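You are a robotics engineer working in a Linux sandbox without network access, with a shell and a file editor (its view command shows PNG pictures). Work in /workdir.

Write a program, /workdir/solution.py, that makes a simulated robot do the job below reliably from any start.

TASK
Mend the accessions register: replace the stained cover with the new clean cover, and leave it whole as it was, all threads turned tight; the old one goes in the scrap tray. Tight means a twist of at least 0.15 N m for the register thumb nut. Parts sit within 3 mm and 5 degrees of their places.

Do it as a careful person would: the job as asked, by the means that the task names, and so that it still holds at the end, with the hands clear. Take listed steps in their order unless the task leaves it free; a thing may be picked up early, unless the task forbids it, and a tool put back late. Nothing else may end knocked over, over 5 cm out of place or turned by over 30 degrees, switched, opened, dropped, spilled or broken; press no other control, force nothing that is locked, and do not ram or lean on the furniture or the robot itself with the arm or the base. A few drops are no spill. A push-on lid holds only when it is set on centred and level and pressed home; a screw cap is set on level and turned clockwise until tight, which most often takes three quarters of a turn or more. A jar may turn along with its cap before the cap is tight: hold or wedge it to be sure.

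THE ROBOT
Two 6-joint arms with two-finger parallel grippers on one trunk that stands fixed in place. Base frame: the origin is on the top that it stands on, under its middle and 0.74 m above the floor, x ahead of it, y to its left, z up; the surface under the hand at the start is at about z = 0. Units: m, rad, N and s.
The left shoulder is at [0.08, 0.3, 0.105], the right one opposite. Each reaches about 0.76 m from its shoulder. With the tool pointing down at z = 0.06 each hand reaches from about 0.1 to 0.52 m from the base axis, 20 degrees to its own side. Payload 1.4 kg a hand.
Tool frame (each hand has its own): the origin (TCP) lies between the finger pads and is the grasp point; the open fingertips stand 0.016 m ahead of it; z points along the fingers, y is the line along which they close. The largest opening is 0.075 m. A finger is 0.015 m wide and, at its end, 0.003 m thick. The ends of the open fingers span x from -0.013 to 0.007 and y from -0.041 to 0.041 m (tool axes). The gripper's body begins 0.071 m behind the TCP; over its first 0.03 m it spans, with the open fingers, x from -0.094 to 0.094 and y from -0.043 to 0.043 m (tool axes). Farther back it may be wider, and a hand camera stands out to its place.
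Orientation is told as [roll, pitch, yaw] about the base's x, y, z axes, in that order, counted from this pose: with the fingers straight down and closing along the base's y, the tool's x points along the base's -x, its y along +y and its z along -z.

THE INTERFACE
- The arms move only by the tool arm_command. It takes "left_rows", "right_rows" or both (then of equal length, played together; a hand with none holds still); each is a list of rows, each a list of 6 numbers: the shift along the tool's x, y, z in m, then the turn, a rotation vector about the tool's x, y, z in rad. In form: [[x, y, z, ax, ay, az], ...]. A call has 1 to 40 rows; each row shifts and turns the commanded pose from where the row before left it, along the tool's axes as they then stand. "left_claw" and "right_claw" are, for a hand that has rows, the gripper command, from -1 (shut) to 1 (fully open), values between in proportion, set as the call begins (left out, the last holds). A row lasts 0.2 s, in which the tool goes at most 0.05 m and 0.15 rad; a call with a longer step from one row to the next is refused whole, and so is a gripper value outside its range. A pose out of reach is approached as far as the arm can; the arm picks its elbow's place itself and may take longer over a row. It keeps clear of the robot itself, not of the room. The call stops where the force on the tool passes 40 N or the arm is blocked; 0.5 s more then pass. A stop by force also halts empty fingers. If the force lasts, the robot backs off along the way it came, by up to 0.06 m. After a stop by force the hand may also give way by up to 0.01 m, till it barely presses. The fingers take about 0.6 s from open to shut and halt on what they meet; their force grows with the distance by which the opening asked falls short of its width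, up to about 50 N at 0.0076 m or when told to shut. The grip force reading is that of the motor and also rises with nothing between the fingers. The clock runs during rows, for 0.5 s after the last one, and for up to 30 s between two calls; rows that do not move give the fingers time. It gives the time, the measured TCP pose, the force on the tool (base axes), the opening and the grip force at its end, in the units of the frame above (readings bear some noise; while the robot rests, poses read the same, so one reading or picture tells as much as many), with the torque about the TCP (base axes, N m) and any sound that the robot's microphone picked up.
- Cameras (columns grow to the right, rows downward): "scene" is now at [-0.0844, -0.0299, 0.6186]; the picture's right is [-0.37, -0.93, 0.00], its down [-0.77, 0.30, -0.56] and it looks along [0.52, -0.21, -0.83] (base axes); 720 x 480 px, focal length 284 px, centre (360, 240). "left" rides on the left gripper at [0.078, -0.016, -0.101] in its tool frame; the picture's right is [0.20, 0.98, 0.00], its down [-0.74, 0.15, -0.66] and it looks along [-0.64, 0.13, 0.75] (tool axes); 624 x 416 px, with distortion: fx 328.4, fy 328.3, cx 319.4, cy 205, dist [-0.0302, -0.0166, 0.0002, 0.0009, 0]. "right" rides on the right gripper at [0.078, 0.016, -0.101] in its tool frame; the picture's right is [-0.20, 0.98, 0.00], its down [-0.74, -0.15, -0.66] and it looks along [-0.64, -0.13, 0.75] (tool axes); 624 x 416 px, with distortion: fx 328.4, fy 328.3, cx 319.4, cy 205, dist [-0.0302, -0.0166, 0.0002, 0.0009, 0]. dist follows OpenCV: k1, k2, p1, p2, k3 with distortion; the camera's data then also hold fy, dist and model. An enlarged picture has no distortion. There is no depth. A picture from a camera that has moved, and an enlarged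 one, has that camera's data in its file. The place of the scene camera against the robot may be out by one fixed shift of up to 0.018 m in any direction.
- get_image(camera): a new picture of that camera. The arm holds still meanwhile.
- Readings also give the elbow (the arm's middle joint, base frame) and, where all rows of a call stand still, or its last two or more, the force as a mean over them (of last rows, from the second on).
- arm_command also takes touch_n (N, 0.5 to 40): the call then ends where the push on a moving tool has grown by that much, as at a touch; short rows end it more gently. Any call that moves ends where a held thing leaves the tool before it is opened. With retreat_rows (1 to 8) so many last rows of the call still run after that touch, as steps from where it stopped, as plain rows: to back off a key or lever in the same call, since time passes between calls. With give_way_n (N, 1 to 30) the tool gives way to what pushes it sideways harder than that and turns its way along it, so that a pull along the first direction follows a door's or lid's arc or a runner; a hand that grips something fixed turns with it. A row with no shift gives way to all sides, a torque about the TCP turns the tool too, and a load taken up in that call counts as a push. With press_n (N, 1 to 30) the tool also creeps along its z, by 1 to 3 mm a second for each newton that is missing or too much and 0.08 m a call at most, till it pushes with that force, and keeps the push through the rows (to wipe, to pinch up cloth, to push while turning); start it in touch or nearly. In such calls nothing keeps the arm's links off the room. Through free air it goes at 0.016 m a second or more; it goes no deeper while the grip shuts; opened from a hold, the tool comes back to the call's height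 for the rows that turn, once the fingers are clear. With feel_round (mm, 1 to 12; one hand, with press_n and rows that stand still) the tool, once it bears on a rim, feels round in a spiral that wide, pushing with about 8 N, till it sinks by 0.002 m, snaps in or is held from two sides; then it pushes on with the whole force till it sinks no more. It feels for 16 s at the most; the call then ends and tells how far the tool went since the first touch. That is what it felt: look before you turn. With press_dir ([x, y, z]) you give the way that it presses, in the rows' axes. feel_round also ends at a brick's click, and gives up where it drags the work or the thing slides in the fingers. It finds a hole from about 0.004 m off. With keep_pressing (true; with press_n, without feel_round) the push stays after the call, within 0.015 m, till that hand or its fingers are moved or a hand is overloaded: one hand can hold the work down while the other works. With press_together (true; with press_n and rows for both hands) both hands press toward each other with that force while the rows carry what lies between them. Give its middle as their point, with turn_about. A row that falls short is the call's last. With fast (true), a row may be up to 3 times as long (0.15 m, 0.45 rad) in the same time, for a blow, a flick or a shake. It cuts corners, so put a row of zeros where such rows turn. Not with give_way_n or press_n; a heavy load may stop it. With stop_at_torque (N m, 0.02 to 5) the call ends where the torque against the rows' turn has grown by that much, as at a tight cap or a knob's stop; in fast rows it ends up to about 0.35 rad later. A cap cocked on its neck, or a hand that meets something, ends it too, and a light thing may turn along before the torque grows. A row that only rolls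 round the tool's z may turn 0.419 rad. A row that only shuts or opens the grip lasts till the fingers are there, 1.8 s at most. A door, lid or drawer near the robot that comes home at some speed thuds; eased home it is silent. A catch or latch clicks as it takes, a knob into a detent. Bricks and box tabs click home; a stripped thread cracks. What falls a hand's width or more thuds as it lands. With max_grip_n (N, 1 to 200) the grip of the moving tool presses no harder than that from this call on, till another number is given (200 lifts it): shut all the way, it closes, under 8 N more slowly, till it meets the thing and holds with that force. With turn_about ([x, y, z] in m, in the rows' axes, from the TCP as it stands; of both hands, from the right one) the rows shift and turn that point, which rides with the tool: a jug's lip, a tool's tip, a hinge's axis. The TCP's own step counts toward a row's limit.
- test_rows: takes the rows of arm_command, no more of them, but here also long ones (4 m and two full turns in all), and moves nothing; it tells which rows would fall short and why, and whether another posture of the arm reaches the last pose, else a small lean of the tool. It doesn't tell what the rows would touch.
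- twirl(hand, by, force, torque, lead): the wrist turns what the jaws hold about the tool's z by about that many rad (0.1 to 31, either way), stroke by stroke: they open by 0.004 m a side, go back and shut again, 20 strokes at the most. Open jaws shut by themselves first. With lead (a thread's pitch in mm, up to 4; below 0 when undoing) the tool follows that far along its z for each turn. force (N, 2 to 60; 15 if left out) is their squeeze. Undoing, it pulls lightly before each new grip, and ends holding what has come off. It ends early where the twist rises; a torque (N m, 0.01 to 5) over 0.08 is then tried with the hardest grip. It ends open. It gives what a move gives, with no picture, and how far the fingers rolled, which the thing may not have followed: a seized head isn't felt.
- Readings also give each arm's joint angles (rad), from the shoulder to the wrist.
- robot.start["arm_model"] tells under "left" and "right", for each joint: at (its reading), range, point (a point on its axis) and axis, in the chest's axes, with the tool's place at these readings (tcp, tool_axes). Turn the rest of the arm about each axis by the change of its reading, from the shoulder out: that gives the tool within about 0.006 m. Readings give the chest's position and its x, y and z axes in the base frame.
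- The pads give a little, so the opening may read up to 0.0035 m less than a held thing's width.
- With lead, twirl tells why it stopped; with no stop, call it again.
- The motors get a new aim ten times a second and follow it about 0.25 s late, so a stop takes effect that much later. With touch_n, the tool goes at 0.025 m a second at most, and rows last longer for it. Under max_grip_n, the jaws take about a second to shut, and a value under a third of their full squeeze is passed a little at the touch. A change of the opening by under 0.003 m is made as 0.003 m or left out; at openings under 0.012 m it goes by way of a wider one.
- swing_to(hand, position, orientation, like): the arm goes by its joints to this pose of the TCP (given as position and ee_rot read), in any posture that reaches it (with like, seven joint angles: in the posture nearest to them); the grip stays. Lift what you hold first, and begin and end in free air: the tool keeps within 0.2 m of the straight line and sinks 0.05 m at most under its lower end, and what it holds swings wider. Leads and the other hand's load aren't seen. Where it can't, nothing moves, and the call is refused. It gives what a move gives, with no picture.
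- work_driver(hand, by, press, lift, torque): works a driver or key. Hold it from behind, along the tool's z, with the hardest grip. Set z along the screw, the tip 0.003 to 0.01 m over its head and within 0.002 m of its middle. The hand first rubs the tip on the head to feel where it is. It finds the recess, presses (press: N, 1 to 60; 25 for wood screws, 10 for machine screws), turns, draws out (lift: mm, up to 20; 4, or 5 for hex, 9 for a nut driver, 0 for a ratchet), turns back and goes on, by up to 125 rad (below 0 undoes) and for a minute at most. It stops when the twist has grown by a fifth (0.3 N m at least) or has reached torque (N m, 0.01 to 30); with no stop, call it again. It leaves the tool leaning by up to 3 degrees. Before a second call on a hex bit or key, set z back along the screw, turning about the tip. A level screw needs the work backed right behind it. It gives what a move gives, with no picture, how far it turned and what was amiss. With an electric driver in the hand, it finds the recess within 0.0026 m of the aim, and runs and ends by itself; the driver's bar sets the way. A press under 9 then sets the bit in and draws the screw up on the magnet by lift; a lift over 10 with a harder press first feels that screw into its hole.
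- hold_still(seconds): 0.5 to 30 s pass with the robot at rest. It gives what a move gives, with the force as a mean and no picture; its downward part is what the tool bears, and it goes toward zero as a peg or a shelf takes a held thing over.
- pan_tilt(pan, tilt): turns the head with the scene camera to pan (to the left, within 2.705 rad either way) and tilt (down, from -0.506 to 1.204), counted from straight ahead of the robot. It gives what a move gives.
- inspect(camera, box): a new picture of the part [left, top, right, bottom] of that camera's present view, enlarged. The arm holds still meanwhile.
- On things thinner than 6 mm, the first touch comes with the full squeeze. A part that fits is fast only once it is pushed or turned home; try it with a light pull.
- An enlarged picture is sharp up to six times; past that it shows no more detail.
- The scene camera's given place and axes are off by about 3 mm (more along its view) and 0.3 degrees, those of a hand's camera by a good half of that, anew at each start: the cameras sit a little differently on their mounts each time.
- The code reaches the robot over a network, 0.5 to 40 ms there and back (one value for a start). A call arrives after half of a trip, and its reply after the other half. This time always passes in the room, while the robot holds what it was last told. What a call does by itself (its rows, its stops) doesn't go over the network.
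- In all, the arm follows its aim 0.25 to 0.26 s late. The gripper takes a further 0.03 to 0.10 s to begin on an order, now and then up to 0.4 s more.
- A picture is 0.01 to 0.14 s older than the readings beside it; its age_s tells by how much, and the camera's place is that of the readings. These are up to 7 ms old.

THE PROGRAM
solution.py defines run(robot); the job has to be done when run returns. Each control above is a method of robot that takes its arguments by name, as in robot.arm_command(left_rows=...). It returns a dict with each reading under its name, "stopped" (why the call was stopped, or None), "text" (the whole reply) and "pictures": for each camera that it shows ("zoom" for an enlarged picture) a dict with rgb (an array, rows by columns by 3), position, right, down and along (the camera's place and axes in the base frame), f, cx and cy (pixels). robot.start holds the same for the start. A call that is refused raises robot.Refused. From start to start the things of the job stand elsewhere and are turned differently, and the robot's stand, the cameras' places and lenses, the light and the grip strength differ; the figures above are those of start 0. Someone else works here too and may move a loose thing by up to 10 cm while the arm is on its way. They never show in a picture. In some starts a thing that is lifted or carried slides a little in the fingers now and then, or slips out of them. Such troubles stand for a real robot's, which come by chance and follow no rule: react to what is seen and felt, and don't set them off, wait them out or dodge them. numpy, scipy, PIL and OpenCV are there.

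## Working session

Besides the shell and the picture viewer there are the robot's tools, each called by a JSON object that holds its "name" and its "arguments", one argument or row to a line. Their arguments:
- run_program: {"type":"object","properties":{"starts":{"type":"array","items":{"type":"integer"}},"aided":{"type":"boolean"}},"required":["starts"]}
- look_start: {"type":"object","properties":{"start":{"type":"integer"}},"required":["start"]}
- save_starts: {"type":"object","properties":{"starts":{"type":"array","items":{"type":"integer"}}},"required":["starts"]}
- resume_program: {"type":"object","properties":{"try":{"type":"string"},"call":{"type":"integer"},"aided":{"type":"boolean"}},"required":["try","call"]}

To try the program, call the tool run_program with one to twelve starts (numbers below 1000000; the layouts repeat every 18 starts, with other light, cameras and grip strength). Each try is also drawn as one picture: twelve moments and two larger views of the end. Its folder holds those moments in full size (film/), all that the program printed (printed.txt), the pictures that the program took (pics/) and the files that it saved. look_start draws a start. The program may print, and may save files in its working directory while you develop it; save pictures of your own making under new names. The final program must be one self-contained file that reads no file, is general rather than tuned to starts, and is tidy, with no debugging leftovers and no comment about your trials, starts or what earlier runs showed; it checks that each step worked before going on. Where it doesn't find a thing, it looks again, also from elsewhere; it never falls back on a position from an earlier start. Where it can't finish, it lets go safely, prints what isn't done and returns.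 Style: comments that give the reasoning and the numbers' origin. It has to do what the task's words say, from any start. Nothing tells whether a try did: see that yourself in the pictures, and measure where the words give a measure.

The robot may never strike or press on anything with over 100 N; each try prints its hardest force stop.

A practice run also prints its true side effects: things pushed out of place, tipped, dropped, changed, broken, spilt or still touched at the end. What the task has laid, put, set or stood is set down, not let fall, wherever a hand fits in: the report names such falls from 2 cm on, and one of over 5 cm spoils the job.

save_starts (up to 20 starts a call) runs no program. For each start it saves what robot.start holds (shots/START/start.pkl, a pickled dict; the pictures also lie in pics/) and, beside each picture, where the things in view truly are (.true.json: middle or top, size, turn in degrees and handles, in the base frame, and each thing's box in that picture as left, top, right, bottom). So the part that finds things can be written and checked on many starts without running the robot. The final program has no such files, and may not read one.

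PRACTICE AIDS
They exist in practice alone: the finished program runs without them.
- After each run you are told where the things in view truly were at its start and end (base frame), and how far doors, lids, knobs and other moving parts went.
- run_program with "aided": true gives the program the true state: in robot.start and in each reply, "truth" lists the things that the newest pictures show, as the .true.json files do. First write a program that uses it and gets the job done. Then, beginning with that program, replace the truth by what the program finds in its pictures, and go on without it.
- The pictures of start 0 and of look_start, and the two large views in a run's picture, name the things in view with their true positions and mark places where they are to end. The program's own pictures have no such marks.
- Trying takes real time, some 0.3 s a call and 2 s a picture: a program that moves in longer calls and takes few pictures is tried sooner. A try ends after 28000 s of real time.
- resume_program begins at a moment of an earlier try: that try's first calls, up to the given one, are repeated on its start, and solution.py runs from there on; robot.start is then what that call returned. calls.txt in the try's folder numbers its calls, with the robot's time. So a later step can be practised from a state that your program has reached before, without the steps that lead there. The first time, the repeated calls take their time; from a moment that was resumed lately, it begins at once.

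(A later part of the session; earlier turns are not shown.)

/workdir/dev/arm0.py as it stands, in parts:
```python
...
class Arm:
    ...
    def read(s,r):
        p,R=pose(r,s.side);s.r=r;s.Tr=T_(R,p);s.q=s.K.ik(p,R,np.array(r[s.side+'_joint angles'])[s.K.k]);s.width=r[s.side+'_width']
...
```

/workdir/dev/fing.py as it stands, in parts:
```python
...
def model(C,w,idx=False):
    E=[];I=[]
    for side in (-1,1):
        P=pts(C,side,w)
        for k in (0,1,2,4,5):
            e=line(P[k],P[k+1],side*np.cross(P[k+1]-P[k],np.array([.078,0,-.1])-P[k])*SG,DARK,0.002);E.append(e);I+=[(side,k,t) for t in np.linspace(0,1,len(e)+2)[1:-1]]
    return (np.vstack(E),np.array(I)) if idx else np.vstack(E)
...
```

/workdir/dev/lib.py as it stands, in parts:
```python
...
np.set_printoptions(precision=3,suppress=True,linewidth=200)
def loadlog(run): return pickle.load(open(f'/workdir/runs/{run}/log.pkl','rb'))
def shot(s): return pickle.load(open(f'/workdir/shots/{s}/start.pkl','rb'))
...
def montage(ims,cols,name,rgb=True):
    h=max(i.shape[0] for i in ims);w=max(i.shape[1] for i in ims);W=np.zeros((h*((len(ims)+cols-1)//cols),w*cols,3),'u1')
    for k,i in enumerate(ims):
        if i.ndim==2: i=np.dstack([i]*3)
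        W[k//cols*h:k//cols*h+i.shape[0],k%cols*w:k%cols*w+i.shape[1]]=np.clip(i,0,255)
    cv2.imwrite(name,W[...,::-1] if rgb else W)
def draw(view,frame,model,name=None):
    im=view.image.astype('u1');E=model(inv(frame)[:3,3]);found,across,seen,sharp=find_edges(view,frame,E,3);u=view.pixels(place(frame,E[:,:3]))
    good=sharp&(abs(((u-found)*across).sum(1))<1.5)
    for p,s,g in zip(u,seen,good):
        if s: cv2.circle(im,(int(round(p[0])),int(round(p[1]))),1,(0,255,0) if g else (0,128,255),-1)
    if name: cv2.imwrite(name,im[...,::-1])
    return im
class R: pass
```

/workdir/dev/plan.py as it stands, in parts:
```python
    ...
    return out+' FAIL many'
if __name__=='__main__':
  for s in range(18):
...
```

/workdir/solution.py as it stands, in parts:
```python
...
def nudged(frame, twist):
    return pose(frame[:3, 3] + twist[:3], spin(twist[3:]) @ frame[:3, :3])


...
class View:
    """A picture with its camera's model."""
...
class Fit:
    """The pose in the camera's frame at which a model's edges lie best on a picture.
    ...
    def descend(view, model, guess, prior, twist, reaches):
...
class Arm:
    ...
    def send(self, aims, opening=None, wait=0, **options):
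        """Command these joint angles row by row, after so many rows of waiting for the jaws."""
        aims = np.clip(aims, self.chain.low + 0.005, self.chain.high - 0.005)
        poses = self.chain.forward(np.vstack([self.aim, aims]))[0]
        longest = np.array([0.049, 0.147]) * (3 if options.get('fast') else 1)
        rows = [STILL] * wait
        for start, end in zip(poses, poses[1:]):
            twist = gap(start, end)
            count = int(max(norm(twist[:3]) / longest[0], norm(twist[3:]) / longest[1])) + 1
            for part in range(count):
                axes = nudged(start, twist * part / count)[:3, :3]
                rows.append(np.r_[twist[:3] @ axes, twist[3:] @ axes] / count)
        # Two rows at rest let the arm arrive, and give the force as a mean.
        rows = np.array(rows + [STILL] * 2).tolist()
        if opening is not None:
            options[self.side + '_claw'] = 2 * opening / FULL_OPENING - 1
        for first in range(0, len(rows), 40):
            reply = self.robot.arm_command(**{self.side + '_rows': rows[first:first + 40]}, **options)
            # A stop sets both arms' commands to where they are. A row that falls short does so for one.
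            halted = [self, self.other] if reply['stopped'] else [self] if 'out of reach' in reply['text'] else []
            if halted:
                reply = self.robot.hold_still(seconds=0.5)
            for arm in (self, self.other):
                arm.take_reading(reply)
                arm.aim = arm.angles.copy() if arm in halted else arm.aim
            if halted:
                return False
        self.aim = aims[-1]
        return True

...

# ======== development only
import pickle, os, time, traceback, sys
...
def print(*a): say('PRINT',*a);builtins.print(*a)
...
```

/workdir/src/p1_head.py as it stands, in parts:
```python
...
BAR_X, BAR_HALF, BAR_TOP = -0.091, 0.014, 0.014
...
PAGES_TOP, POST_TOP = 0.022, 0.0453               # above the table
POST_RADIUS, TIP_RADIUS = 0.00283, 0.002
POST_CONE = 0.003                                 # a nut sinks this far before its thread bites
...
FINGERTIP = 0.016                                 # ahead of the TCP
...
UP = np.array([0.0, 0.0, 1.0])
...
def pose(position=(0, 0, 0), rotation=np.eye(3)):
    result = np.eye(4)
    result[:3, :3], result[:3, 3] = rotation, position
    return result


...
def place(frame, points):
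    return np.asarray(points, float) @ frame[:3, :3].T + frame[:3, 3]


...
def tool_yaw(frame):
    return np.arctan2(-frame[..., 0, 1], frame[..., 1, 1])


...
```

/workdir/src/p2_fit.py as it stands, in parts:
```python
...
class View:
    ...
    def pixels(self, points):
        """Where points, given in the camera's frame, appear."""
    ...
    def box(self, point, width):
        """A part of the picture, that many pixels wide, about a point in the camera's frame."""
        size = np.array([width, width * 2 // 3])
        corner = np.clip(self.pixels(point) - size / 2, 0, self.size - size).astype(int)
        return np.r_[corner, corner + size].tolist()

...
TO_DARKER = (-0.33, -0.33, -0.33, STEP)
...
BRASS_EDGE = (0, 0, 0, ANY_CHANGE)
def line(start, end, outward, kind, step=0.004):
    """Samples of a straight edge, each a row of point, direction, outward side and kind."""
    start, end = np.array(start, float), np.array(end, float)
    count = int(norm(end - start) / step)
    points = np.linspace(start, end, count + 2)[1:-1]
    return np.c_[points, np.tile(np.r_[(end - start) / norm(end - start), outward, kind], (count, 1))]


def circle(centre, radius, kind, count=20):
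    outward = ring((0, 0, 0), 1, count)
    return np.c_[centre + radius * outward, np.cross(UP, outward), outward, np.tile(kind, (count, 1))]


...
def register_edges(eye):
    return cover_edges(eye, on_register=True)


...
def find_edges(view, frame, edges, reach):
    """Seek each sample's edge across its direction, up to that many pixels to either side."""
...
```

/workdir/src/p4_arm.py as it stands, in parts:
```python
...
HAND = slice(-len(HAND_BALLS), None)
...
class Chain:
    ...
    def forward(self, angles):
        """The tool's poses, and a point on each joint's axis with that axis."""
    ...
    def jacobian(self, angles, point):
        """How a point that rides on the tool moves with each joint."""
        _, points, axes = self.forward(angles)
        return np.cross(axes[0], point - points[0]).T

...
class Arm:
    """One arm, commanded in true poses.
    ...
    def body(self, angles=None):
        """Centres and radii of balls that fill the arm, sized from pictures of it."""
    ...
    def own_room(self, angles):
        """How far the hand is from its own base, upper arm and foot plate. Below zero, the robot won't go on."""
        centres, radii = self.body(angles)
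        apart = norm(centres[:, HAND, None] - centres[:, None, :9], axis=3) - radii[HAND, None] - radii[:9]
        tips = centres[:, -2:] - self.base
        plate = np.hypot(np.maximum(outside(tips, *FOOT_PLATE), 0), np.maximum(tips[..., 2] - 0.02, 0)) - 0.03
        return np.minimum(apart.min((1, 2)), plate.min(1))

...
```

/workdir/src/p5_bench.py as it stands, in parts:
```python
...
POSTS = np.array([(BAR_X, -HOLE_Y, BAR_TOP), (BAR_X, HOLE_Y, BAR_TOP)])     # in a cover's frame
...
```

View /workdir/tmp/m.png

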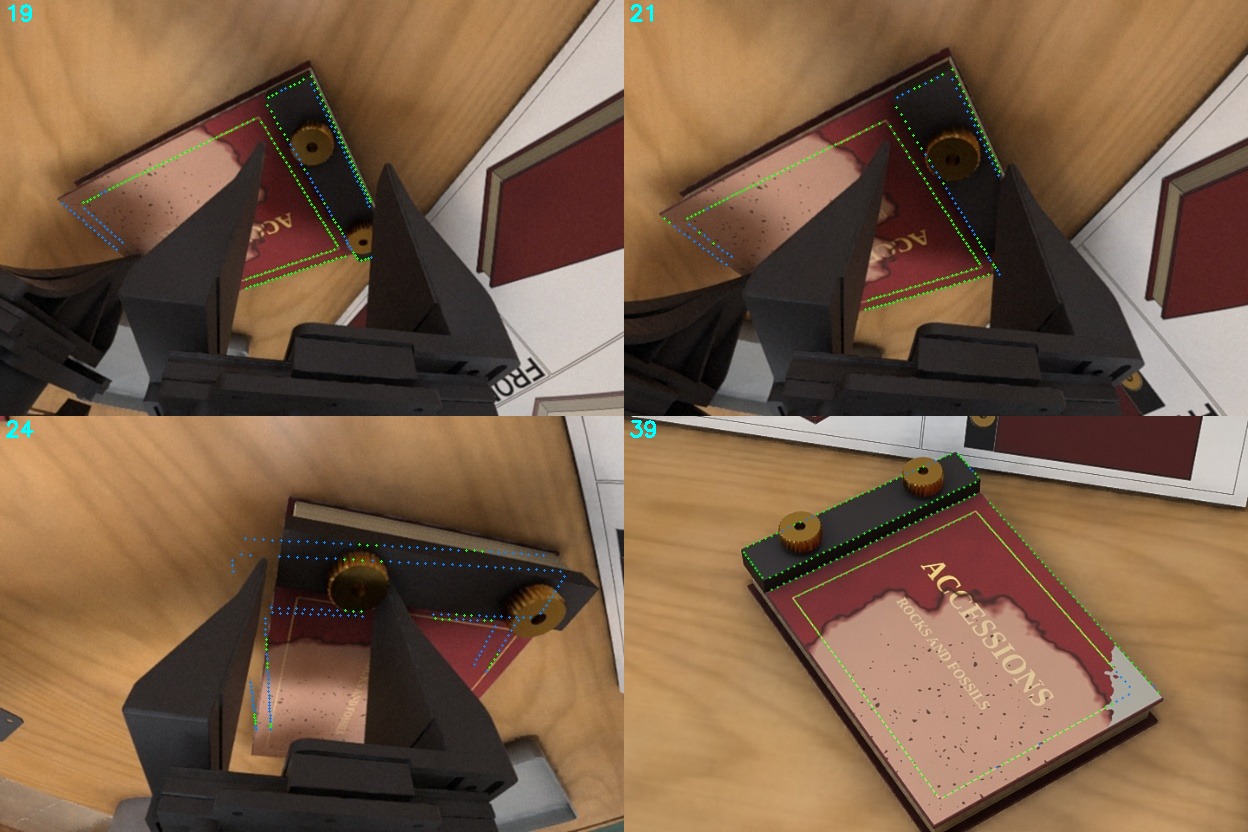

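```bash
cd /workdir && cat > dev/replay.py <<'E'
# replays a run's log through that run's own solution.py, collecting every fit
import pickle,sys,os,re,numpy as np
def replay(run,upto=10**9):
    src=open(f'/workdir/runs/{run}/solution.py').read().split('# ======== development only')[0];G={};exec(src,G)
    L=pickle.load(open(f'/workdir/runs/{run}/log.pkl','rb'));fits=[]
    class End(Exception): pass
    class Rb:
        start=L['start'];i=0;Refused=type('Refused',(Exception,),{})
        def __getattr__(s,name):
            def f(**kw):
                while s.i<len(L['log']) and L['log'][s.i]['name']=='hold_still' and name!='hold_still': s.i+=1
                if s.i>=len(L['log']) or s.i>upto: raise End
                e=L['log'][s.i];s.i+=1;assert e['name']==name,(s.i,e['name'],name);return e['r']
            return f
    rb=Rb();_f=G['Fit'].__init__
    def f2(s,view,model,guess,doubt,tries=1):
        _f(s,view,model,guess,doubt,tries)
        if model.__name__!='<lambda>':
            fr=sys._getframe();names=[]
            while fr and len(names)<6: names.append(fr.f_code.co_name);fr=fr.f_back
            fits.append(dict(run=run,n=rb.i,by='<'.join(names[1:5]),view={**vars(view),'image':view.image.astype('u1'),'hidden':view.hidden.copy()},model=model.__name__,guess=guess,doubt=doubt,tries=tries,pose=s.pose,twist=s.twist,matched=s.matched,share=s.share,ok=s.convincing))
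    G['Fit'].__init__=f2
    try: G['run'](rb)
    except End: pass
    except AssertionError as e: print('diverged',run,e)
    return fits
if __name__=='__main__':
    for run in sys.argv[1:]:
        f=replay(run);pickle.dump(f,open(f'/workdir/tmp/fits_{run}.pkl','wb'));print(run,len(f),f[-1]['n'])
E
(python dev/replay.py 035_start24 035_start118 035_start108 & python dev/replay.py 035_start109 035_start111 035_start112; wait) 2>&1 | tail -20
cat > dev/fitlib.py <<'E'
exec(open('/workdir/dev/lib.py').read())
def loadfits(pat='*'):
    out=[]
    for p in sorted(glob.glob(f'/workdir/tmp/fits_{pat}.pkl')): out+=pickle.load(open(p,'rb'))
    return out
def mkview(f):
    v=View.__new__(View);v.__dict__.update(f['view']);v.image=v.image.astype(np.float32);return v
def minima(f,tries,scale=1,seed=1):
    v=mkview(f);m=globals()[f['model']];doubt=f['doubt'];guess=f['guess']
    starts=np.random.default_rng(seed).multivariate_normal(np.zeros(6),doubt*scale**2,tries)
    blur=np.sqrt(np.trace(doubt[:3,:3])+0.05**2*np.trace(doubt[3:,3:]));widest=np.clip(1.5*blur*v.focal[0]/norm(guess[:3,3]),5,20)
    reaches=[r for r in (20,14,10,7,5,3,3) if r<=widest]
    return sorted([Fit.descend(v,m,guess,inv(doubt),t,reaches) for t in starts],key=lambda r:-r[0]),Fit.descend(v,m,guess,inv(doubt),f['twist'],[3])
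E
cat > tmp/a.py <<'E'
exec(open('/workdir/dev/fitlib.py').read())
ims=[]
for run,n in (('035_start24',19),('035_start118',38)):
    f=[f for f in loadfits(run) if f['n']==n][0];t0=time.time();R_,own=minima(f,200);print(run,time.time()-t0,'own',own[0],own[1]*1e3,np.sqrt(np.diag(f['doubt']))*1e3)
    for r in R_[:12]: print(round(r[0]),(r[1]*1e3).round(1),len(r[3]),len(r[4]),round(r[1]@inv(f['doubt'])@r[1],1))
    ims+=[draw(mkview(f),f['pose'],register_edges),draw(mkview(f),nudged(f['guess'],R_[0][1]),register_edges)]
montage(ims,2,'tmp/m.png')
E
python tmp/a.py
```

```text
Trouble: a finger has caught on the register
Trouble: the left arm was stopped on its way
The register is mended and the stained cover is in the scrap tray.
035_start24 120 512
Trouble: the jaws missed a thumb nut
Trouble: the jaws missed a thumb nut
The register is mended and the stained cover is in the scrap tray.
035_start118 124 505
The register is mended and the stained cover is in the scrap tray.
035_start108 110 440
Trouble: the stained cover has slipped
The register is mended and the stained cover is in the scrap tray.
035_start109 161 587
The register is mended and the stained cover is in the scrap tray.
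035_start111 137 513
The register is mended and the stained cover is in the scrap tray.
035_start112 109 436
035_start24 4.4368321895599365 own 157.32625040621764 [ -9.749  15.789  11.774 -54.929 -27.014   3.823] [17.038 14.58  11.151 38.62  39.885 40.613]
158 [ -9.7  15.8  11.8 -54.9 -27.    3.8] 171 247 3.4
157 [ -9.7  15.8  11.8 -54.9 -27.    3.8] 171 247 3.4
157 [ -9.7  15.8  11.8 -54.9 -27.    3.8] 171 247 3.4
157 [ -9.7  15.8  11.8 -54.9 -27.    3.8] 171 247 3.4
157 [ -9.7  15.8  11.8 -54.9 -27.    3.8] 171 247 3.4
157 [ -9.7  15.8  11.8 -54.9 -27.    3.8] 171 247 3.4
157 [ -9.7  15.8  11.8 -54.9 -27.    3.8] 171 247 3.4
157 [ -9.7  15.8  11.8 -54.9 -27.    3.8] 171 247 3.4
157 [ -9.7  15.8  11.8 -54.9 -27.    3.8] 171 247 3.4
157 [ -9.7  15.8  11.8 -54.9 -27.    3.8] 171 247 3.4
157 [ -9.7  15.8  11.8 -54.9 -27.    3.8] 171 247 3.4
157 [ -9.7  15.8  11.8 -54.9 -27.    3.8] 171 247 3.4
035_start118 3.870063304901123 own 116.77642754796605 [-1.477  4.359  2.812 -4.87  -6.381  3.142] [ 5.265  4.357  3.472  6.277 15.913 18.525]
117 [-1.5  4.4  2.8 -4.9 -6.4  3.1] 133 225 1.9
117 [-1.5  4.4  2.8 -4.9 -6.4  3.2] 133 225 1.9
117 [-1.5  4.4  2.8 -4.9 -6.4  3.1] 133 225 1.9
117 [-1.5  4.4  2.8 -4.9 -6.4  3.2] 133 225 1.9
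117 [-1.5  4.4  2.8 -4.9 -6.4  3.2] 133 225 1.9
117 [-1.5  4.4  2.8 -4.9 -6.4  3.2] 133 225 1.9
117 [-1.5  4.4  2.8 -4.9 -6.4  3.1] 133 225 1.9
117 [-1.5  4.4  2.8 -4.9 -6.4  3.1] 133 225 1.9
117 [-1.5  4.4  2.8 -4.9 -6.4  3.2] 133 225 1.9
117 [-1.5  4.4  2.8 -4.9 -6.4  3.2] 133 225 1.9
117 [-1.5  4.4  2.8 -4.9 -6.4  3.2] 133 225 1.9
117 [-1.5  4.4  2.8 -4.9 -6.4  3.2] 133 225 1.9
```

View /workdir/tmp/m.png

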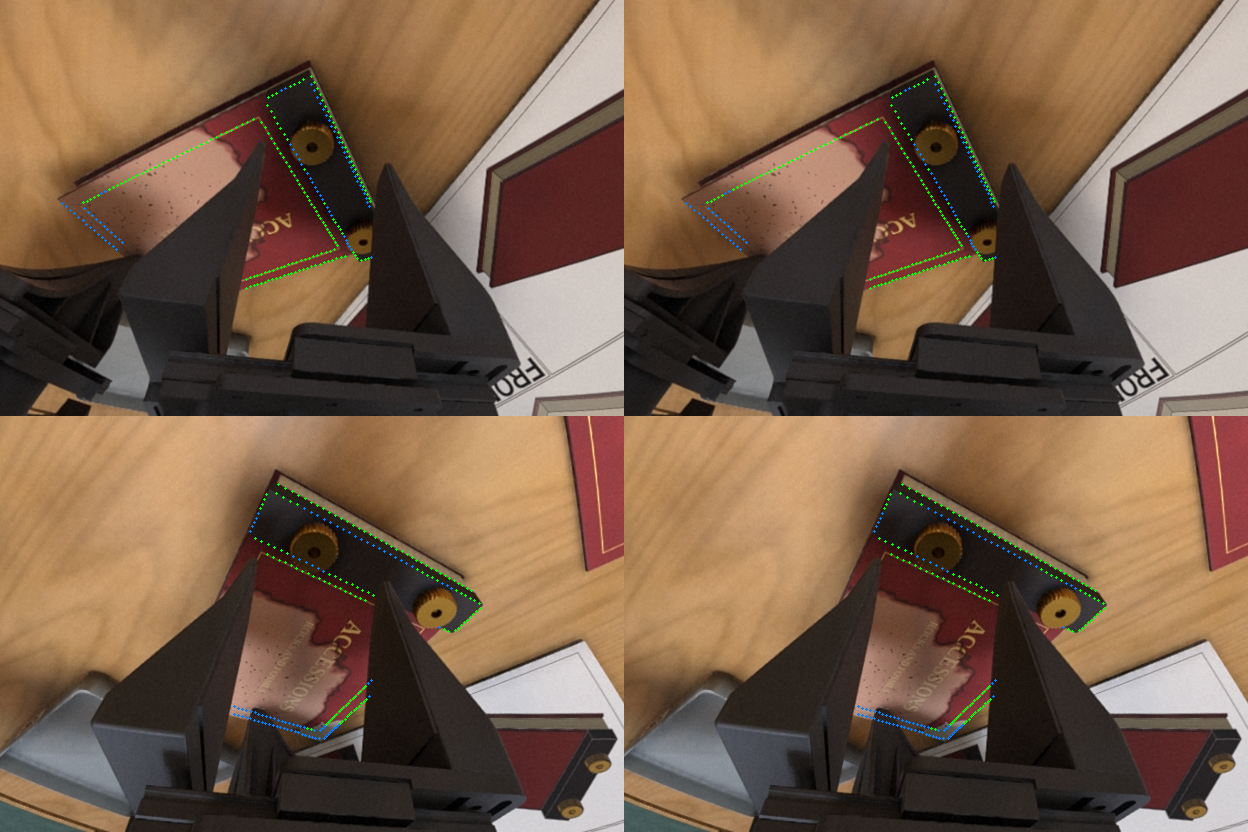

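```bash
cd /workdir && cat > tmp/a.py <<'E'
exec(open('/workdir/dev/fitlib.py').read())
def big(f,pose_,box,k=4):
    v=mkview(f);im=255*(v.image/255)**.6;E=register_edges(inv(pose_)[:3,3]);found,across,seen,sharp=find_edges(v,pose_,E,3);u=v.pixels(place(pose_,E[:,:3]));good=sharp&(abs(((u-found)*across).sum(1))<1.5)
    im=np.clip(cv2.resize(im[box[1]:box[3],box[0]:box[2]],None,fx=k,fy=k,interpolation=cv2.INTER_CUBIC),0,255).astype('u1')
    for p,s,g in zip((u-box[:2]+.5)*k,seen,good):
        if s: cv2.circle(im,(int(p[0]),int(p[1])),2,(0,255,0) if g else (0,128,255),-1)
    return im
f=[f for f in loadfits('035_start24') if f['n']==21][0];g=[f for f in loadfits('035_start118') if f['n']==40][0]
montage([big(f,f['pose'],(20,40,400,220),3.5),big(g,g['pose'],(200,20,580,220),3.5)],1,'tmp/m.png')
E
python tmp/a.py
```

```text
(no output)
```

View /workdir/tmp/m.png

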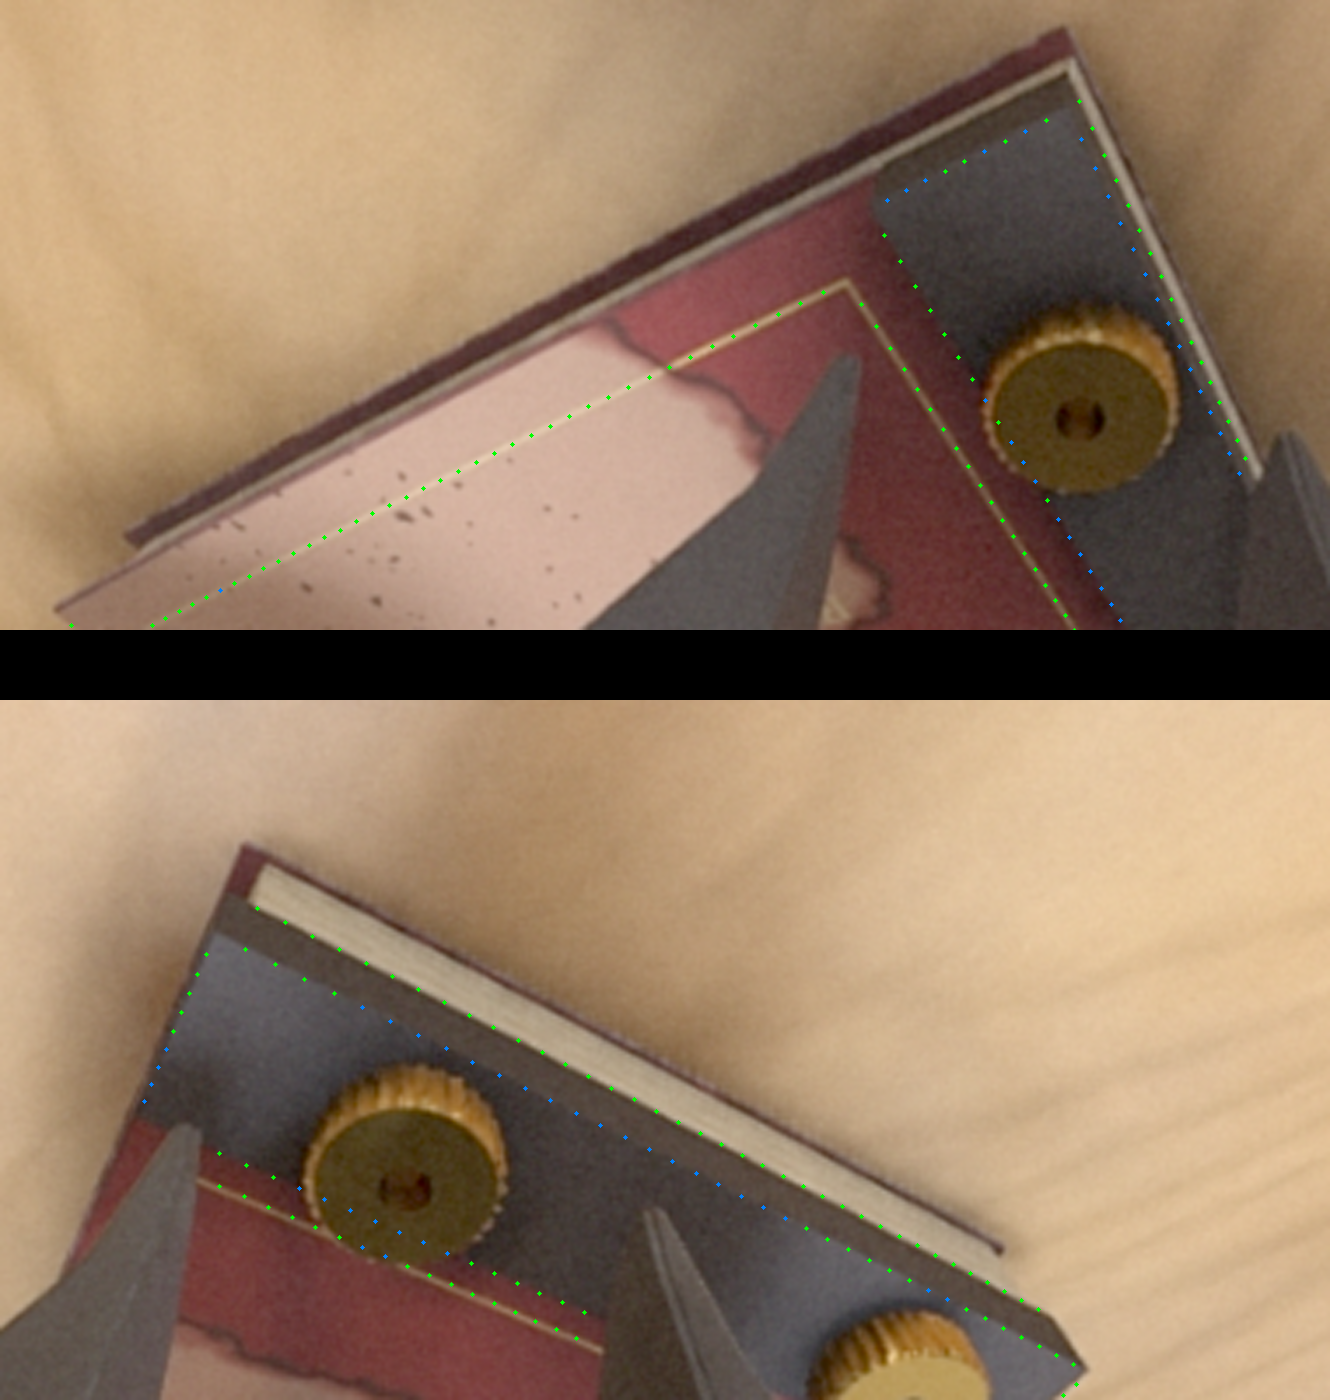

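```bash
cd /workdir && cat > tmp/a.py <<'E'
exec(open('/workdir/dev/fitlib.py').read())
for run in ('035_start24','035_start118','035_start108'):
    L=loadlog(run);rb=R();rb.start=L['start'];a=Arm(rb,'left');m0=a.mount;g=inv(a.read_pose)@a.lens.pose
    print(run,'seat corr',(place(g@inv(m0),FINGERTIP*UP)-FINGERTIP*UP)*1e3)
    log={e['n']:e for e in L['log']}
    for f in loadfits(run):
        if f['n']>104 or log[f['n']]['kw'].get('camera')!='left' or f['model']!='register_edges': continue
        T=inv(f['pose'])@inv(m0);tips=place(T,[(x,y,FINGERTIP) for y in(-.026,.026) for x in (-.004,.007)])
        G=inv(f['guess'])@inv(m0)
        nxt=[log[k]['r'].get('left_width') for k in range(f['n']+1,f['n']+4)]
        print(f['n'],f['by'][:34],f['ok'],f['matched'],'tcp',((T[:3,3]-POSTS[0])*1e3).round(1),'guess z',round((G[2,3]-BAR_TOP-FINGERTIP)*1e3,1),'tips z',((tips[:,2]-BAR_TOP)*1e3).round(1),'yaw',round(np.degrees(tool_yaw(T))),nxt)
g=[f for f in loadfits('035_start118') if f['n'] in (43,70)]
montage([draw(mkview(f),f['pose'],register_edges) for f in g],2,'tmp/m.png')
E
python tmp/a.py
```

```text
035_start24 seat corr [0.439 3.063 3.638]
19 measure<look<approach<reach_nut True 171 tcp [-11.6 -11.3  74.8] guess z 53.9 tips z [58.5 59.1 58.6 59.2] yaw 53 [0.052, None, 0.052]
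21 measure<look<approach<reach_nut True 165 tcp [ 0.9 -2.7 35.7] guess z 20.2 tips z [20.  20.  19.5 19.5] yaw 52 [0.052, 0.0507, None]
24 measure<wind_back<unscrew<take_nut False 36 tcp [-4.2  6.1 17.9] guess z 2.5 tips z [1.3 1.3 2.6 2.6] yaw -8 [0.0507, 0.0507, 0.0507]
59 measure<look<approach<reach_nut True 171 tcp [-6.3 -5.9 71.3] guess z 54.8 tips z [55.2 55.2 55.3 55.3] yaw 58 [0.0517, None, 0.0517]
61 measure<look<approach<reach_nut True 160 tcp [-3.2 -5.8 37.9] guess z 22.0 tips z [22.  22.1 21.7 21.8] yaw 58 [0.0517, 0.0517, 0.0517]
65 measure<wind_back<unscrew<take_nut True 145 tcp [ 0.   2.1 18.3] guess z 3.7 tips z [2.3 2.4 2.3 2.4] yaw -2 [0.0517, 0.0235, 0.0235]
70 measure<wind_back<unscrew<take_nut True 135 tcp [-0.8  0.1 18.7] guess z 3.4 tips z [2.8 2.7 2.6 2.6] yaw -1 [0.0235, 0.0235, 0.0524]
74 measure<wind_back<unscrew<take_nut True 129 tcp [-2.1 -0.1 19.9] guess z 4.1 tips z [4.  4.  3.8 3.8] yaw -1 [0.0238, 0.0235, 0.0517]
78 measure<wind_back<unscrew<take_nut True 134 tcp [-2.  -1.2 21. ] guess z 5.5 tips z [5. 5. 5. 5.] yaw -1 [0.0235, 0.0235, 0.0513]
82 measure<wind_back<unscrew<take_nut True 126 tcp [-3.1 -0.1 21.1] guess z 5.5 tips z [5.1 5.1 5.2 5.2] yaw -1 [0.0238, 0.0238, 0.0517]
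86 measure<wind_back<unscrew<take_nut True 134 tcp [-2.9 -0.6 22.5] guess z 6.8 tips z [6.6 6.6 6.5 6.5] yaw -1 [0.0238, 0.0238, 0.0517]
90 measure<wind_back<unscrew<take_nut True 132 tcp [-2.3 -0.8 22.2] guess z 6.7 tips z [6.4 6.4 6.  6. ] yaw -1 [0.0238, 0.0238, 0.0517]
94 measure<wind_back<unscrew<take_nut True 125 tcp [-4.2 -1.3 22.5] guess z 6.8 tips z [6.6 6.7 6.4 6.4] yaw -1 [0.0517, 0.0238, 0.0238]
99 measure<wind_back<unscrew<take_nut True 131 tcp [-4.  -0.3 24.7] guess z 9.0 tips z [8.8 8.9 8.6 8.6] yaw -1 [0.0241, 0.0241, 0.0238]
103 measure<comes_off<unscrew<take_nut True 129 tcp [ 1.6  2.1 34. ] guess z 18.0 tips z [18.2 18.4 17.8 18. ] yaw -123 [0.0238, 0.0238, None]
035_start118 seat corr [ 2.679  0.092 -2.155]
38 measure<look<approach<reach_nut True 133 tcp [-7.4 -1.1 67.1] guess z 51.3 tips z [51.  51.2 51.2 51.3] yaw 18 [0.052, None, 0.052]
40 measure<look<approach<reach_nut True 118 tcp [-2.6  0.4 37. ] guess z 21.2 tips z [20.9 21.  21.  21.1] yaw 16 [0.052, 0.052, None]
43 measure<wind_back<unscrew<take_nut True 105 tcp [ 1.1  0.3 18.4] guess z 3.6 tips z [2.6 2.6 2.3 2.3] yaw -105 [0.0309, 0.0518, 0.0518]
65 measure<look<approach<reach_nut True 135 tcp [-3.5 -1.5 69.4] guess z 53.3 tips z [53.3 53.4 53.3 53.4] yaw 17 [0.0518, None, 0.0518]
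67 measure<look<approach<reach_nut True 112 tcp [-1.2 -0.8 37.7] guess z 22.0 tips z [21.7 21.7 21.8 21.8] yaw 16 [0.0518, 0.0518, None]
70 measure<wind_back<unscrew<take_nut True 113 tcp [ 0.3  0.6 17.2] guess z 2.6 tips z [1.4 1.3 1.  1. ] yaw -104 [0.0307, 0.0518, 0.0518]
92 measure<look<approach<reach_nut True 143 tcp [-2.9 -2.7 69.6] guess z 53.6 tips z [53.6 53.6 53.5 53.5] yaw 18 [0.0518, None, 0.0518]
94 measure<look<approach<reach_nut True 114 tcp [-2.  -0.9 36.8] guess z 21.4 tips z [20.8 20.8 20.8 20.9] yaw 16 [0.0518, 0.0518, 0.0518]
98 measure<wind_back<unscrew<take_nut True 114 tcp [ 0.6  1.4 18.2] guess z 3.8 tips z [2.3 2.3 2.1 2.1] yaw -104 [0.0237, 0.0237, 0.0515]
102 measure<wind_back<unscrew<take_nut True 117 tcp [ 1.2  0.  19.3] guess z 3.9 tips z [3.2 3.2 3.5 3.5] yaw -104 [0.0234, 0.0234, 0.0525]
035_start108 seat corr [-2.246  1.288 -0.007]
19 measure<look<approach<reach_nut True 161 tcp [-1.  10.  67.8] guess z 53.6 tips z [51.4 51.9 51.9 52.4] yaw 18 [0.052, None, 0.052]
21 measure<look<approach<reach_nut True 105 tcp [-5.6 -1.2 33. ] guess z 17.8 tips z [17.  17.3 16.9 17.1] yaw 16 [0.052, 0.052, None]
24 measure<wind_back<unscrew<take_nut True 123 tcp [ 2.9 -2.4 18.8] guess z 3.9 tips z [2.8 2.8 2.9 2.9] yaw -104 [0.052, 0.0236, 0.0236]
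29 measure<wind_back<unscrew<take_nut True 125 tcp [ 0.9 -0.1 19.7] guess z 4.2 tips z [3.7 3.7 3.8 3.8] yaw -102 [0.0235, 0.0235, 0.0515]
33 measure<wind_back<unscrew<take_nut True 126 tcp [ 0.6  0.4 20.7] guess z 5.2 tips z [4.6 4.7 4.7 4.7] yaw -102 [0.0235, 0.0235, 0.0515]
37 measure<wind_back<unscrew<take_nut True 128 tcp [ 0.2  1.4 21.6] guess z 6.2 tips z [5.6 5.6 5.6 5.6] yaw -101 [0.0238, 0.0238, 0.0518]
41 measure<wind_back<unscrew<take_nut True 125 tcp [ 0.2  1.4 22.3] guess z 6.5 tips z [6.2 6.3 6.4 6.4] yaw -102 [0.0239, 0.0239, 0.0518]
45 measure<wind_back<unscrew<take_nut True 126 tcp [ 1.   0.5 22.8] guess z 7.0 tips z [6.8 6.8 6.9 6.9] yaw -101 [0.024, 0.024, 0.052]
49 measure<wind_back<unscrew<take_nut True 126 tcp [ 0.6  0.5 22.7] guess z 6.9 tips z [6.7 6.7 6.8 6.8] yaw -102 [0.0239, 0.0238, 0.0518]
53 measure<wind_back<unscrew<take_nut True 127 tcp [ 0.4  1.4 23.5] guess z 7.7 tips z [7.4 7.5 7.5 7.6] yaw -101 [0.0238, 0.0236, 0.0516]
57 measure<wind_back<unscrew<take_nut True 125 tcp [-0.4  1.2 24. ] guess z 8.3 tips z [7.9 7.9 8.  8. ] yaw -101 [0.0236, 0.0236, 0.0515]
61 measure<wind_back<unscrew<take_nut True 126 tcp [ 0.9  2.1 24.5] guess z 8.5 tips z [8.4 8.4 8.5 8.6] yaw -101 [0.0238, 0.0238, 0.0238]
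65 measure<comes_off<unscrew<take_nut True 178 tcp [ 0.5 -2.4 39.7] guess z 22.8 tips z [23.7 23.8 23.6 23.7] yaw 135 [0.0238, 0.0238, None]
80 measure<look<approach<reach_nut True 266 tcp [-0.5 81.  74.7] guess z 56.8 tips z [58.6 58.5 58.8 58.7] yaw 4 [0.0517, None, 0.0517]
82 measure<look<approach<reach_nut True 234 tcp [-3.9 81.2 34.1] guess z 18.1 tips z [18.2 18.4 17.9 18.1] yaw 4 [0.0517, 0.0516, 0.0517]
86 measure<wind_back<unscrew<take_nut True 175 tcp [-0.5 86.7 20.5] guess z 4.5 tips z [4.5 4.6 4.5 4.6] yaw -90 [0.024, 0.024, 0.052]
90 measure<wind_back<unscrew<take_nut True 179 tcp [-0.4 86.5 22. ] guess z 5.9 tips z [5.9 5.9 6.1 6.1] yaw -90 [0.024, 0.0239, 0.0518]
94 measure<wind_back<unscrew<take_nut True 181 tcp [ 0.2 86.4 22.8] guess z 6.7 tips z [6.7 6.7 6.9 6.9] yaw -90 [0.0238, 0.0236, 0.0516]
98 measure<wind_back<unscrew<take_nut True 178 tcp [-0.6 87.7 22.7] guess z 6.9 tips z [6.7 6.7 6.7 6.7] yaw -90 [0.0236, 0.0236, 0.0516]
102 measure<wind_back<unscrew<take_nut True 181 tcp [ 0.8 85.8 24.2] guess z 8.1 tips z [8.1 8.1 8.3 8.3] yaw -90 [0.0236, 0.0236, 0.0516]
```

View /workdir/tmp/m.png

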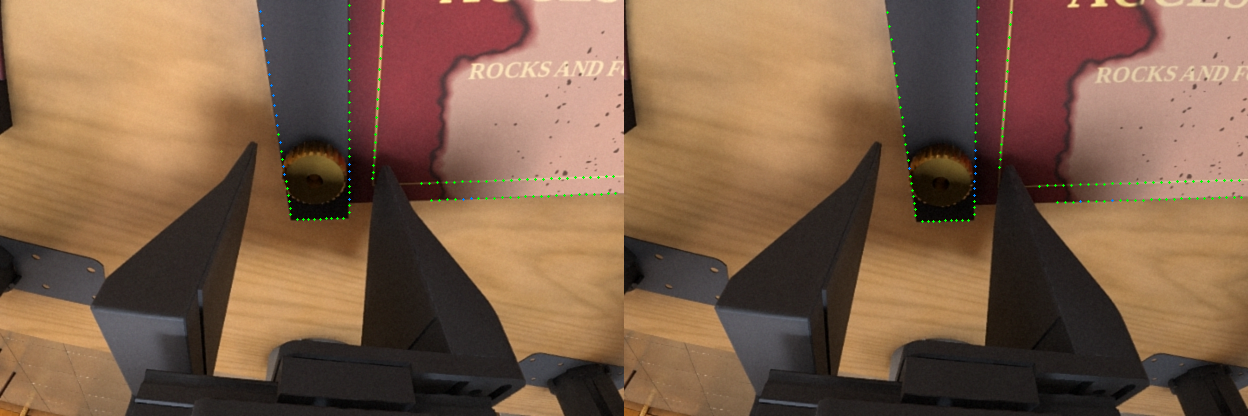

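```bash
cd /workdir && cat > dev/square.py <<'E'
exec(open('/workdir/dev/fitlib.py').read())
def square(run):
    L=loadlog(run);log={e['n']:e for e in L['log']};F=[f for f in loadfits(run) if f['ok'] and f['model']=='register_edges' and 'reach_nut' in f['by']]
    last=max(e['n'] for e in L['log']);out=[]
    for name,S in (('start',[f for f in F if f['n']<F[0]['n']+3]),('end',[f for f in F if f['n']>last-50])):
        d=[[],[]]
        for f in S:
            v=mkview(f)
            for p in (0,1):
                g=f['pose']@pose(POSTS[p]);A=f['pose'][:3,:3];D=block_diag(A@np.diag([.001,.001,.0002])**2@A.T,1e-8*np.eye(3))
                fit=Fit(v,nut_edges,g,D,tries=10)
                if fit.matched>50: d[p].append((inv(g)@fit.pose)[:2,3]*1e3)
        if not(d[0] and d[1]): out.append(f'{name} {d}');continue
        a,b=np.median(d[0],0),np.median(d[1],0);yaw=-(b[0]-a[0])/84.6;mid=(a+b)/2+(0,91*yaw)
        out.append(f'{name} post0 {a.round(2)} post1 {b.round(2)} n{len(d[0])},{len(d[1])} yaw {np.degrees(yaw):.2f} mid {mid.round(2)}')
    print(run,' | '.join(out))
for r in sys.argv[1:]: square(r)
E
python dev/square.py 035_start{24,118,108,109,111,112}; cat > tmp/a.py <<'E'
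exec(open('/workdir/dev/lib.py').read())
rb=R();rb.start=shot(0);a=Arm(rb,'left');print(a.chain.low,a.chain.high)
for q in ([0,-.55,1.45,1.45],[0,-.3,1.45,1.45],[0,-.4,1.55,1.45],[0,-.45,1.7,1.3],[0,-.3,1.55,1.4],[0,-.55,1.75,1.3],[0,-.55,1.9,1.2],[0,-.7,1.9,1.3],[0,-.4,1.75,1.3]):
    q=np.r_[q,np.pi/2,0];T,P,A=a.chain.forward(q);J=np.vstack([a.chain.jacobian(q,T[0,:3,3]),A[0].T*.2]);c,r=a.body(q)
    print(q[1:4],'tcp',T[0,:3,3]-a.base,'knuckle',P[0,4]-a.base,'sv',np.linalg.svd(J)[1][-1].round(4),'ext',(c[0,:,0]+r).max().round(3)-.06,'low',(c[0,HAND,2]-r[HAND]).min().round(3),'own',a.own_room(q),'dir',T[0,:3,2])
E
python tmp/a.py
```

```text
035_start24 start post0 [-0.36  0.11] post1 [-0.3   0.19] n1,1 yaw -0.04 mid [-0.33  0.08] | end post0 [0.65 1.1 ] post1 [-0.13  0.81] n2,4 yaw 0.52 mid [0.26 1.79]
035_start118 start [[], [array([-0.145,  0.876])]] | end post0 [-0.42  0.45] post1 [0.   0.61] n6,6 yaw -0.28 mid [-0.21  0.08]
035_start108 start post0 [-0.25 -0.02] post1 [-0.19 -0.24] n1,1 yaw -0.04 mid [-0.22 -0.19] | end post0 [0.44 0.6 ] post1 [0.21 0.88] n4,4 yaw 0.15 mid [0.33 0.98]
035_start109 start [[], [array([-0.041,  0.118])]] | end post0 [0.65 1.1 ] post1 [0.25 1.17] n4,3 yaw 0.27 mid [0.45 1.56]
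035_start111 start [[], [array([-0.23 ,  0.064])]] | end post0 [0.76 0.61] post1 [-0.41  0.75] n6,4 yaw 0.79 mid [0.18 1.93]
035_start112 start [[array([0.14 , 0.172])], []] | end post0 [-0.24  0.35] post1 [-0.48  0.33] n4,2 yaw 0.16 mid [-0.36  0.6 ]
[-2.583 -1.536  0.035 -1.536  0.035 -2.059] [3.019 2.059 3.054 1.536 3.107 2.059]
[-0.55  1.45  1.45] tcp [0.177 0.    0.329] knuckle [0.117 0.    0.506] sv 0.0443 ext 0.193 low 0.313 own [0.076] dir [ 0.712  0.    -0.703]
[-0.3   1.45  1.45] tcp [0.227 0.    0.284] knuckle [0.213 0.    0.469] sv 0.0828 ext 0.268 low 0.267 own [0.076] dir [ 0.516 -0.    -0.857]
[-0.4   1.55  1.45] tcp [0.202 0.    0.274] knuckle [0.188 0.    0.46 ] sv 0.0734 ext 0.243 low 0.258 own [0.069] dir [ 0.516 -0.    -0.857]
[-0.45  1.7   1.3 ] tcp [0.216 0.    0.253] knuckle [0.193 0.    0.438] sv 0.0751 ext 0.252 low 0.237 own [0.077] dir [ 0.558 -0.    -0.83 ]
[-0.3   1.55  1.4 ] tcp [0.23  0.    0.259] knuckle [0.225 0.    0.445] sv 0.0875 ext 0.276 low 0.243 own [0.076] dir [ 0.472 -0.    -0.882]
[-0.55  1.75  1.3 ] tcp [0.197 0.    0.256] knuckle [0.164 0.    0.439] sv 0.0639 ext 0.22699999999999998 low 0.24 own [0.07] dir [ 0.599  0.    -0.801]
[-0.55  1.9   1.2 ] tcp [0.205 0.    0.218] knuckle [0.182 0.    0.403] sv 0.0709 ext 0.241 low 0.202 own [0.064] dir [ 0.558 -0.    -0.83 ]
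[-0.7  1.9  1.3] tcp [0.165 0.    0.233] knuckle [0.132 0.    0.416] sv 0.0501 ext 0.195 low 0.216 own [0.051] dir [ 0.599  0.    -0.801]
[-0.4   1.75  1.3 ] tcp [0.218 0.    0.228] knuckle [0.213 0.    0.414] sv 0.083 ext 0.264 low 0.212 own [0.07] dir [ 0.472 -0.    -0.882]
```

```bash
cd /workdir && cat > dev/square2.py <<'E'
exec(open('/workdir/dev/fitlib.py').read())
def post_edges(eye):
    top=(POST_TOP-PAGES_TOP-BAR_TOP);toward=eye*[1,1,0]/norm(eye[:2]);E=[circle(top*UP,TIP_RADIUS,BRASS_EDGE,24)]
    for o in (np.cross(UP,toward),np.cross(toward,UP)): E.append(line(POST_RADIUS*o+.001*UP,POST_RADIUS*o+(top-POST_CONE)*UP,o,TO_DARKER,.0005))
    return np.vstack(E)
crops=[]
for run in sys.argv[1:]:
    tr=open(f'/workdir/runs/{run}/trace.txt').read();import re
    n0=int(re.search(r'\[(\d+) \d+\] ===== put_nuts_on',tr).group(1));T=[int(x) for x in re.findall(r'\[(\d+) \d+\] +comes_off False',tr) if int(x)>n0]
    print(run,n0,T);prev=None
    for f in loadfits(run):
        if f['n']<n0-2 or not f['ok'] or f['model']!='register_edges' or 'measure' not in f['by']: continue
        v=mkview(f);d=[]
        for p in (0,1):
            g=f['pose']@pose(POSTS[p]);A=f['pose'][:3,:3];nut=f['n']>T[1-p]+2
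            if 'wind' in f['by'] and nut and f['n']<T[1-p]+50: d.append(None);continue
            if not nut and f['n']>T[1-p]-4: d.append(None);continue
            fit=Fit(v,nut_edges if nut else post_edges,g,block_diag(A@np.diag([.001,.001,.0001])**2@A.T,1e-8*np.eye(3)),tries=10)
            d.append(((inv(g)@fit.pose)[:2,3]*1e3).round(1) if fit.matched>(50 if nut else 26) else None)
        by=f['by'].split('<')[-2:]
        if (d[0] is not None or d[1] is not None) and (by!=prev or 0): print('  ',f['n'],by,d);prev=by
E
python dev/square2.py 035_start{24,109,111,108}
```

```text
035_start24 253 [288, 411]
   252 ['fit_new_cover', 'attempt'] [array([-0.2,  1.4]), array([-0.5,  1. ])]
   257 ['hold', 'put_nuts_on'] [array([ 0.2, -0.6]), None]
   285 ['start_nut', 'put_nuts_on'] [array([0. , 0.5]), None]
   469 ['approach', 'reach_nut'] [None, array([-0.1,  0.8])]
035_start109 255 [297, 499]
   254 ['fit_new_cover', 'attempt'] [array([0. , 0.7]), array([-0.5,  1. ])]
   259 ['hold', 'put_nuts_on'] [array([-0.3,  0.7]), None]
   276 ['start_nut', 'put_nuts_on'] [array([0.2, 0.8]), None]
   300 ['screw_down', 'put_nuts_on'] [array([0.3, 0.4]), None]
   333 ['tighten', 'screw_down'] [array([0.5, 0.4]), None]
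   502 ['screw_down', 'put_nuts_on'] [None, array([-0. ,  0.6])]
   535 ['tighten', 'screw_down'] [None, array([-0.1,  0.8])]
   551 ['approach', 'reach_nut'] [array([0.6, 0.9]), array([0.1, 1.2])]
   563 ['tighten', 'tighten_in_turn'] [array([0.8, 0.1]), array([-0. , -0.1])]
   570 ['approach', 'reach_nut'] [array([0.5, 1.3]), array([0.3, 0.8])]
035_start111 215 [249, 419]
   214 ['fit_new_cover', 'attempt'] [array([0.4, 0.2]), array([-0.7,  0.5])]
   219 ['hold', 'put_nuts_on'] [array([0.7, 0.2]), None]
   237 ['start_nut', 'put_nuts_on'] [array([0.7, 0.5]), None]
   252 ['screw_down', 'put_nuts_on'] [array([0.7, 0.4]), None]
   286 ['tighten', 'screw_down'] [array([0.7, 0.6]), None]
   322 ['start_nut', 'put_nuts_on'] [None, array([-0.6,  1.1])]
   427 ['screw_down', 'put_nuts_on'] [None, array([-1. ,  0.9])]
   470 ['approach', 'reach_nut'] [array([0.7, 0.5]), array([-0.4,  0.7])]
035_start108 203 [246, 350]
   202 ['fit_new_cover', 'attempt'] [array([-0.9,  1. ]), array([-0.6,  0.9])]
   207 ['hold', 'put_nuts_on'] [array([-0.9,  0.2]), None]
   224 ['start_nut', 'put_nuts_on'] [array([-0.8,  1. ]), array([-0.6,  0.9])]
   249 ['screw_down', 'put_nuts_on'] [array([-0.4,  0.9]), None]
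   284 ['tighten', 'screw_down'] [array([0.3, 0.9]), None]
   312 ['start_nut', 'put_nuts_on'] [None, array([0.2, 1.1])]
   405 ['approach', 'reach_nut'] [array([0.2, 0.8]), array([0.4, 0.9])]
```

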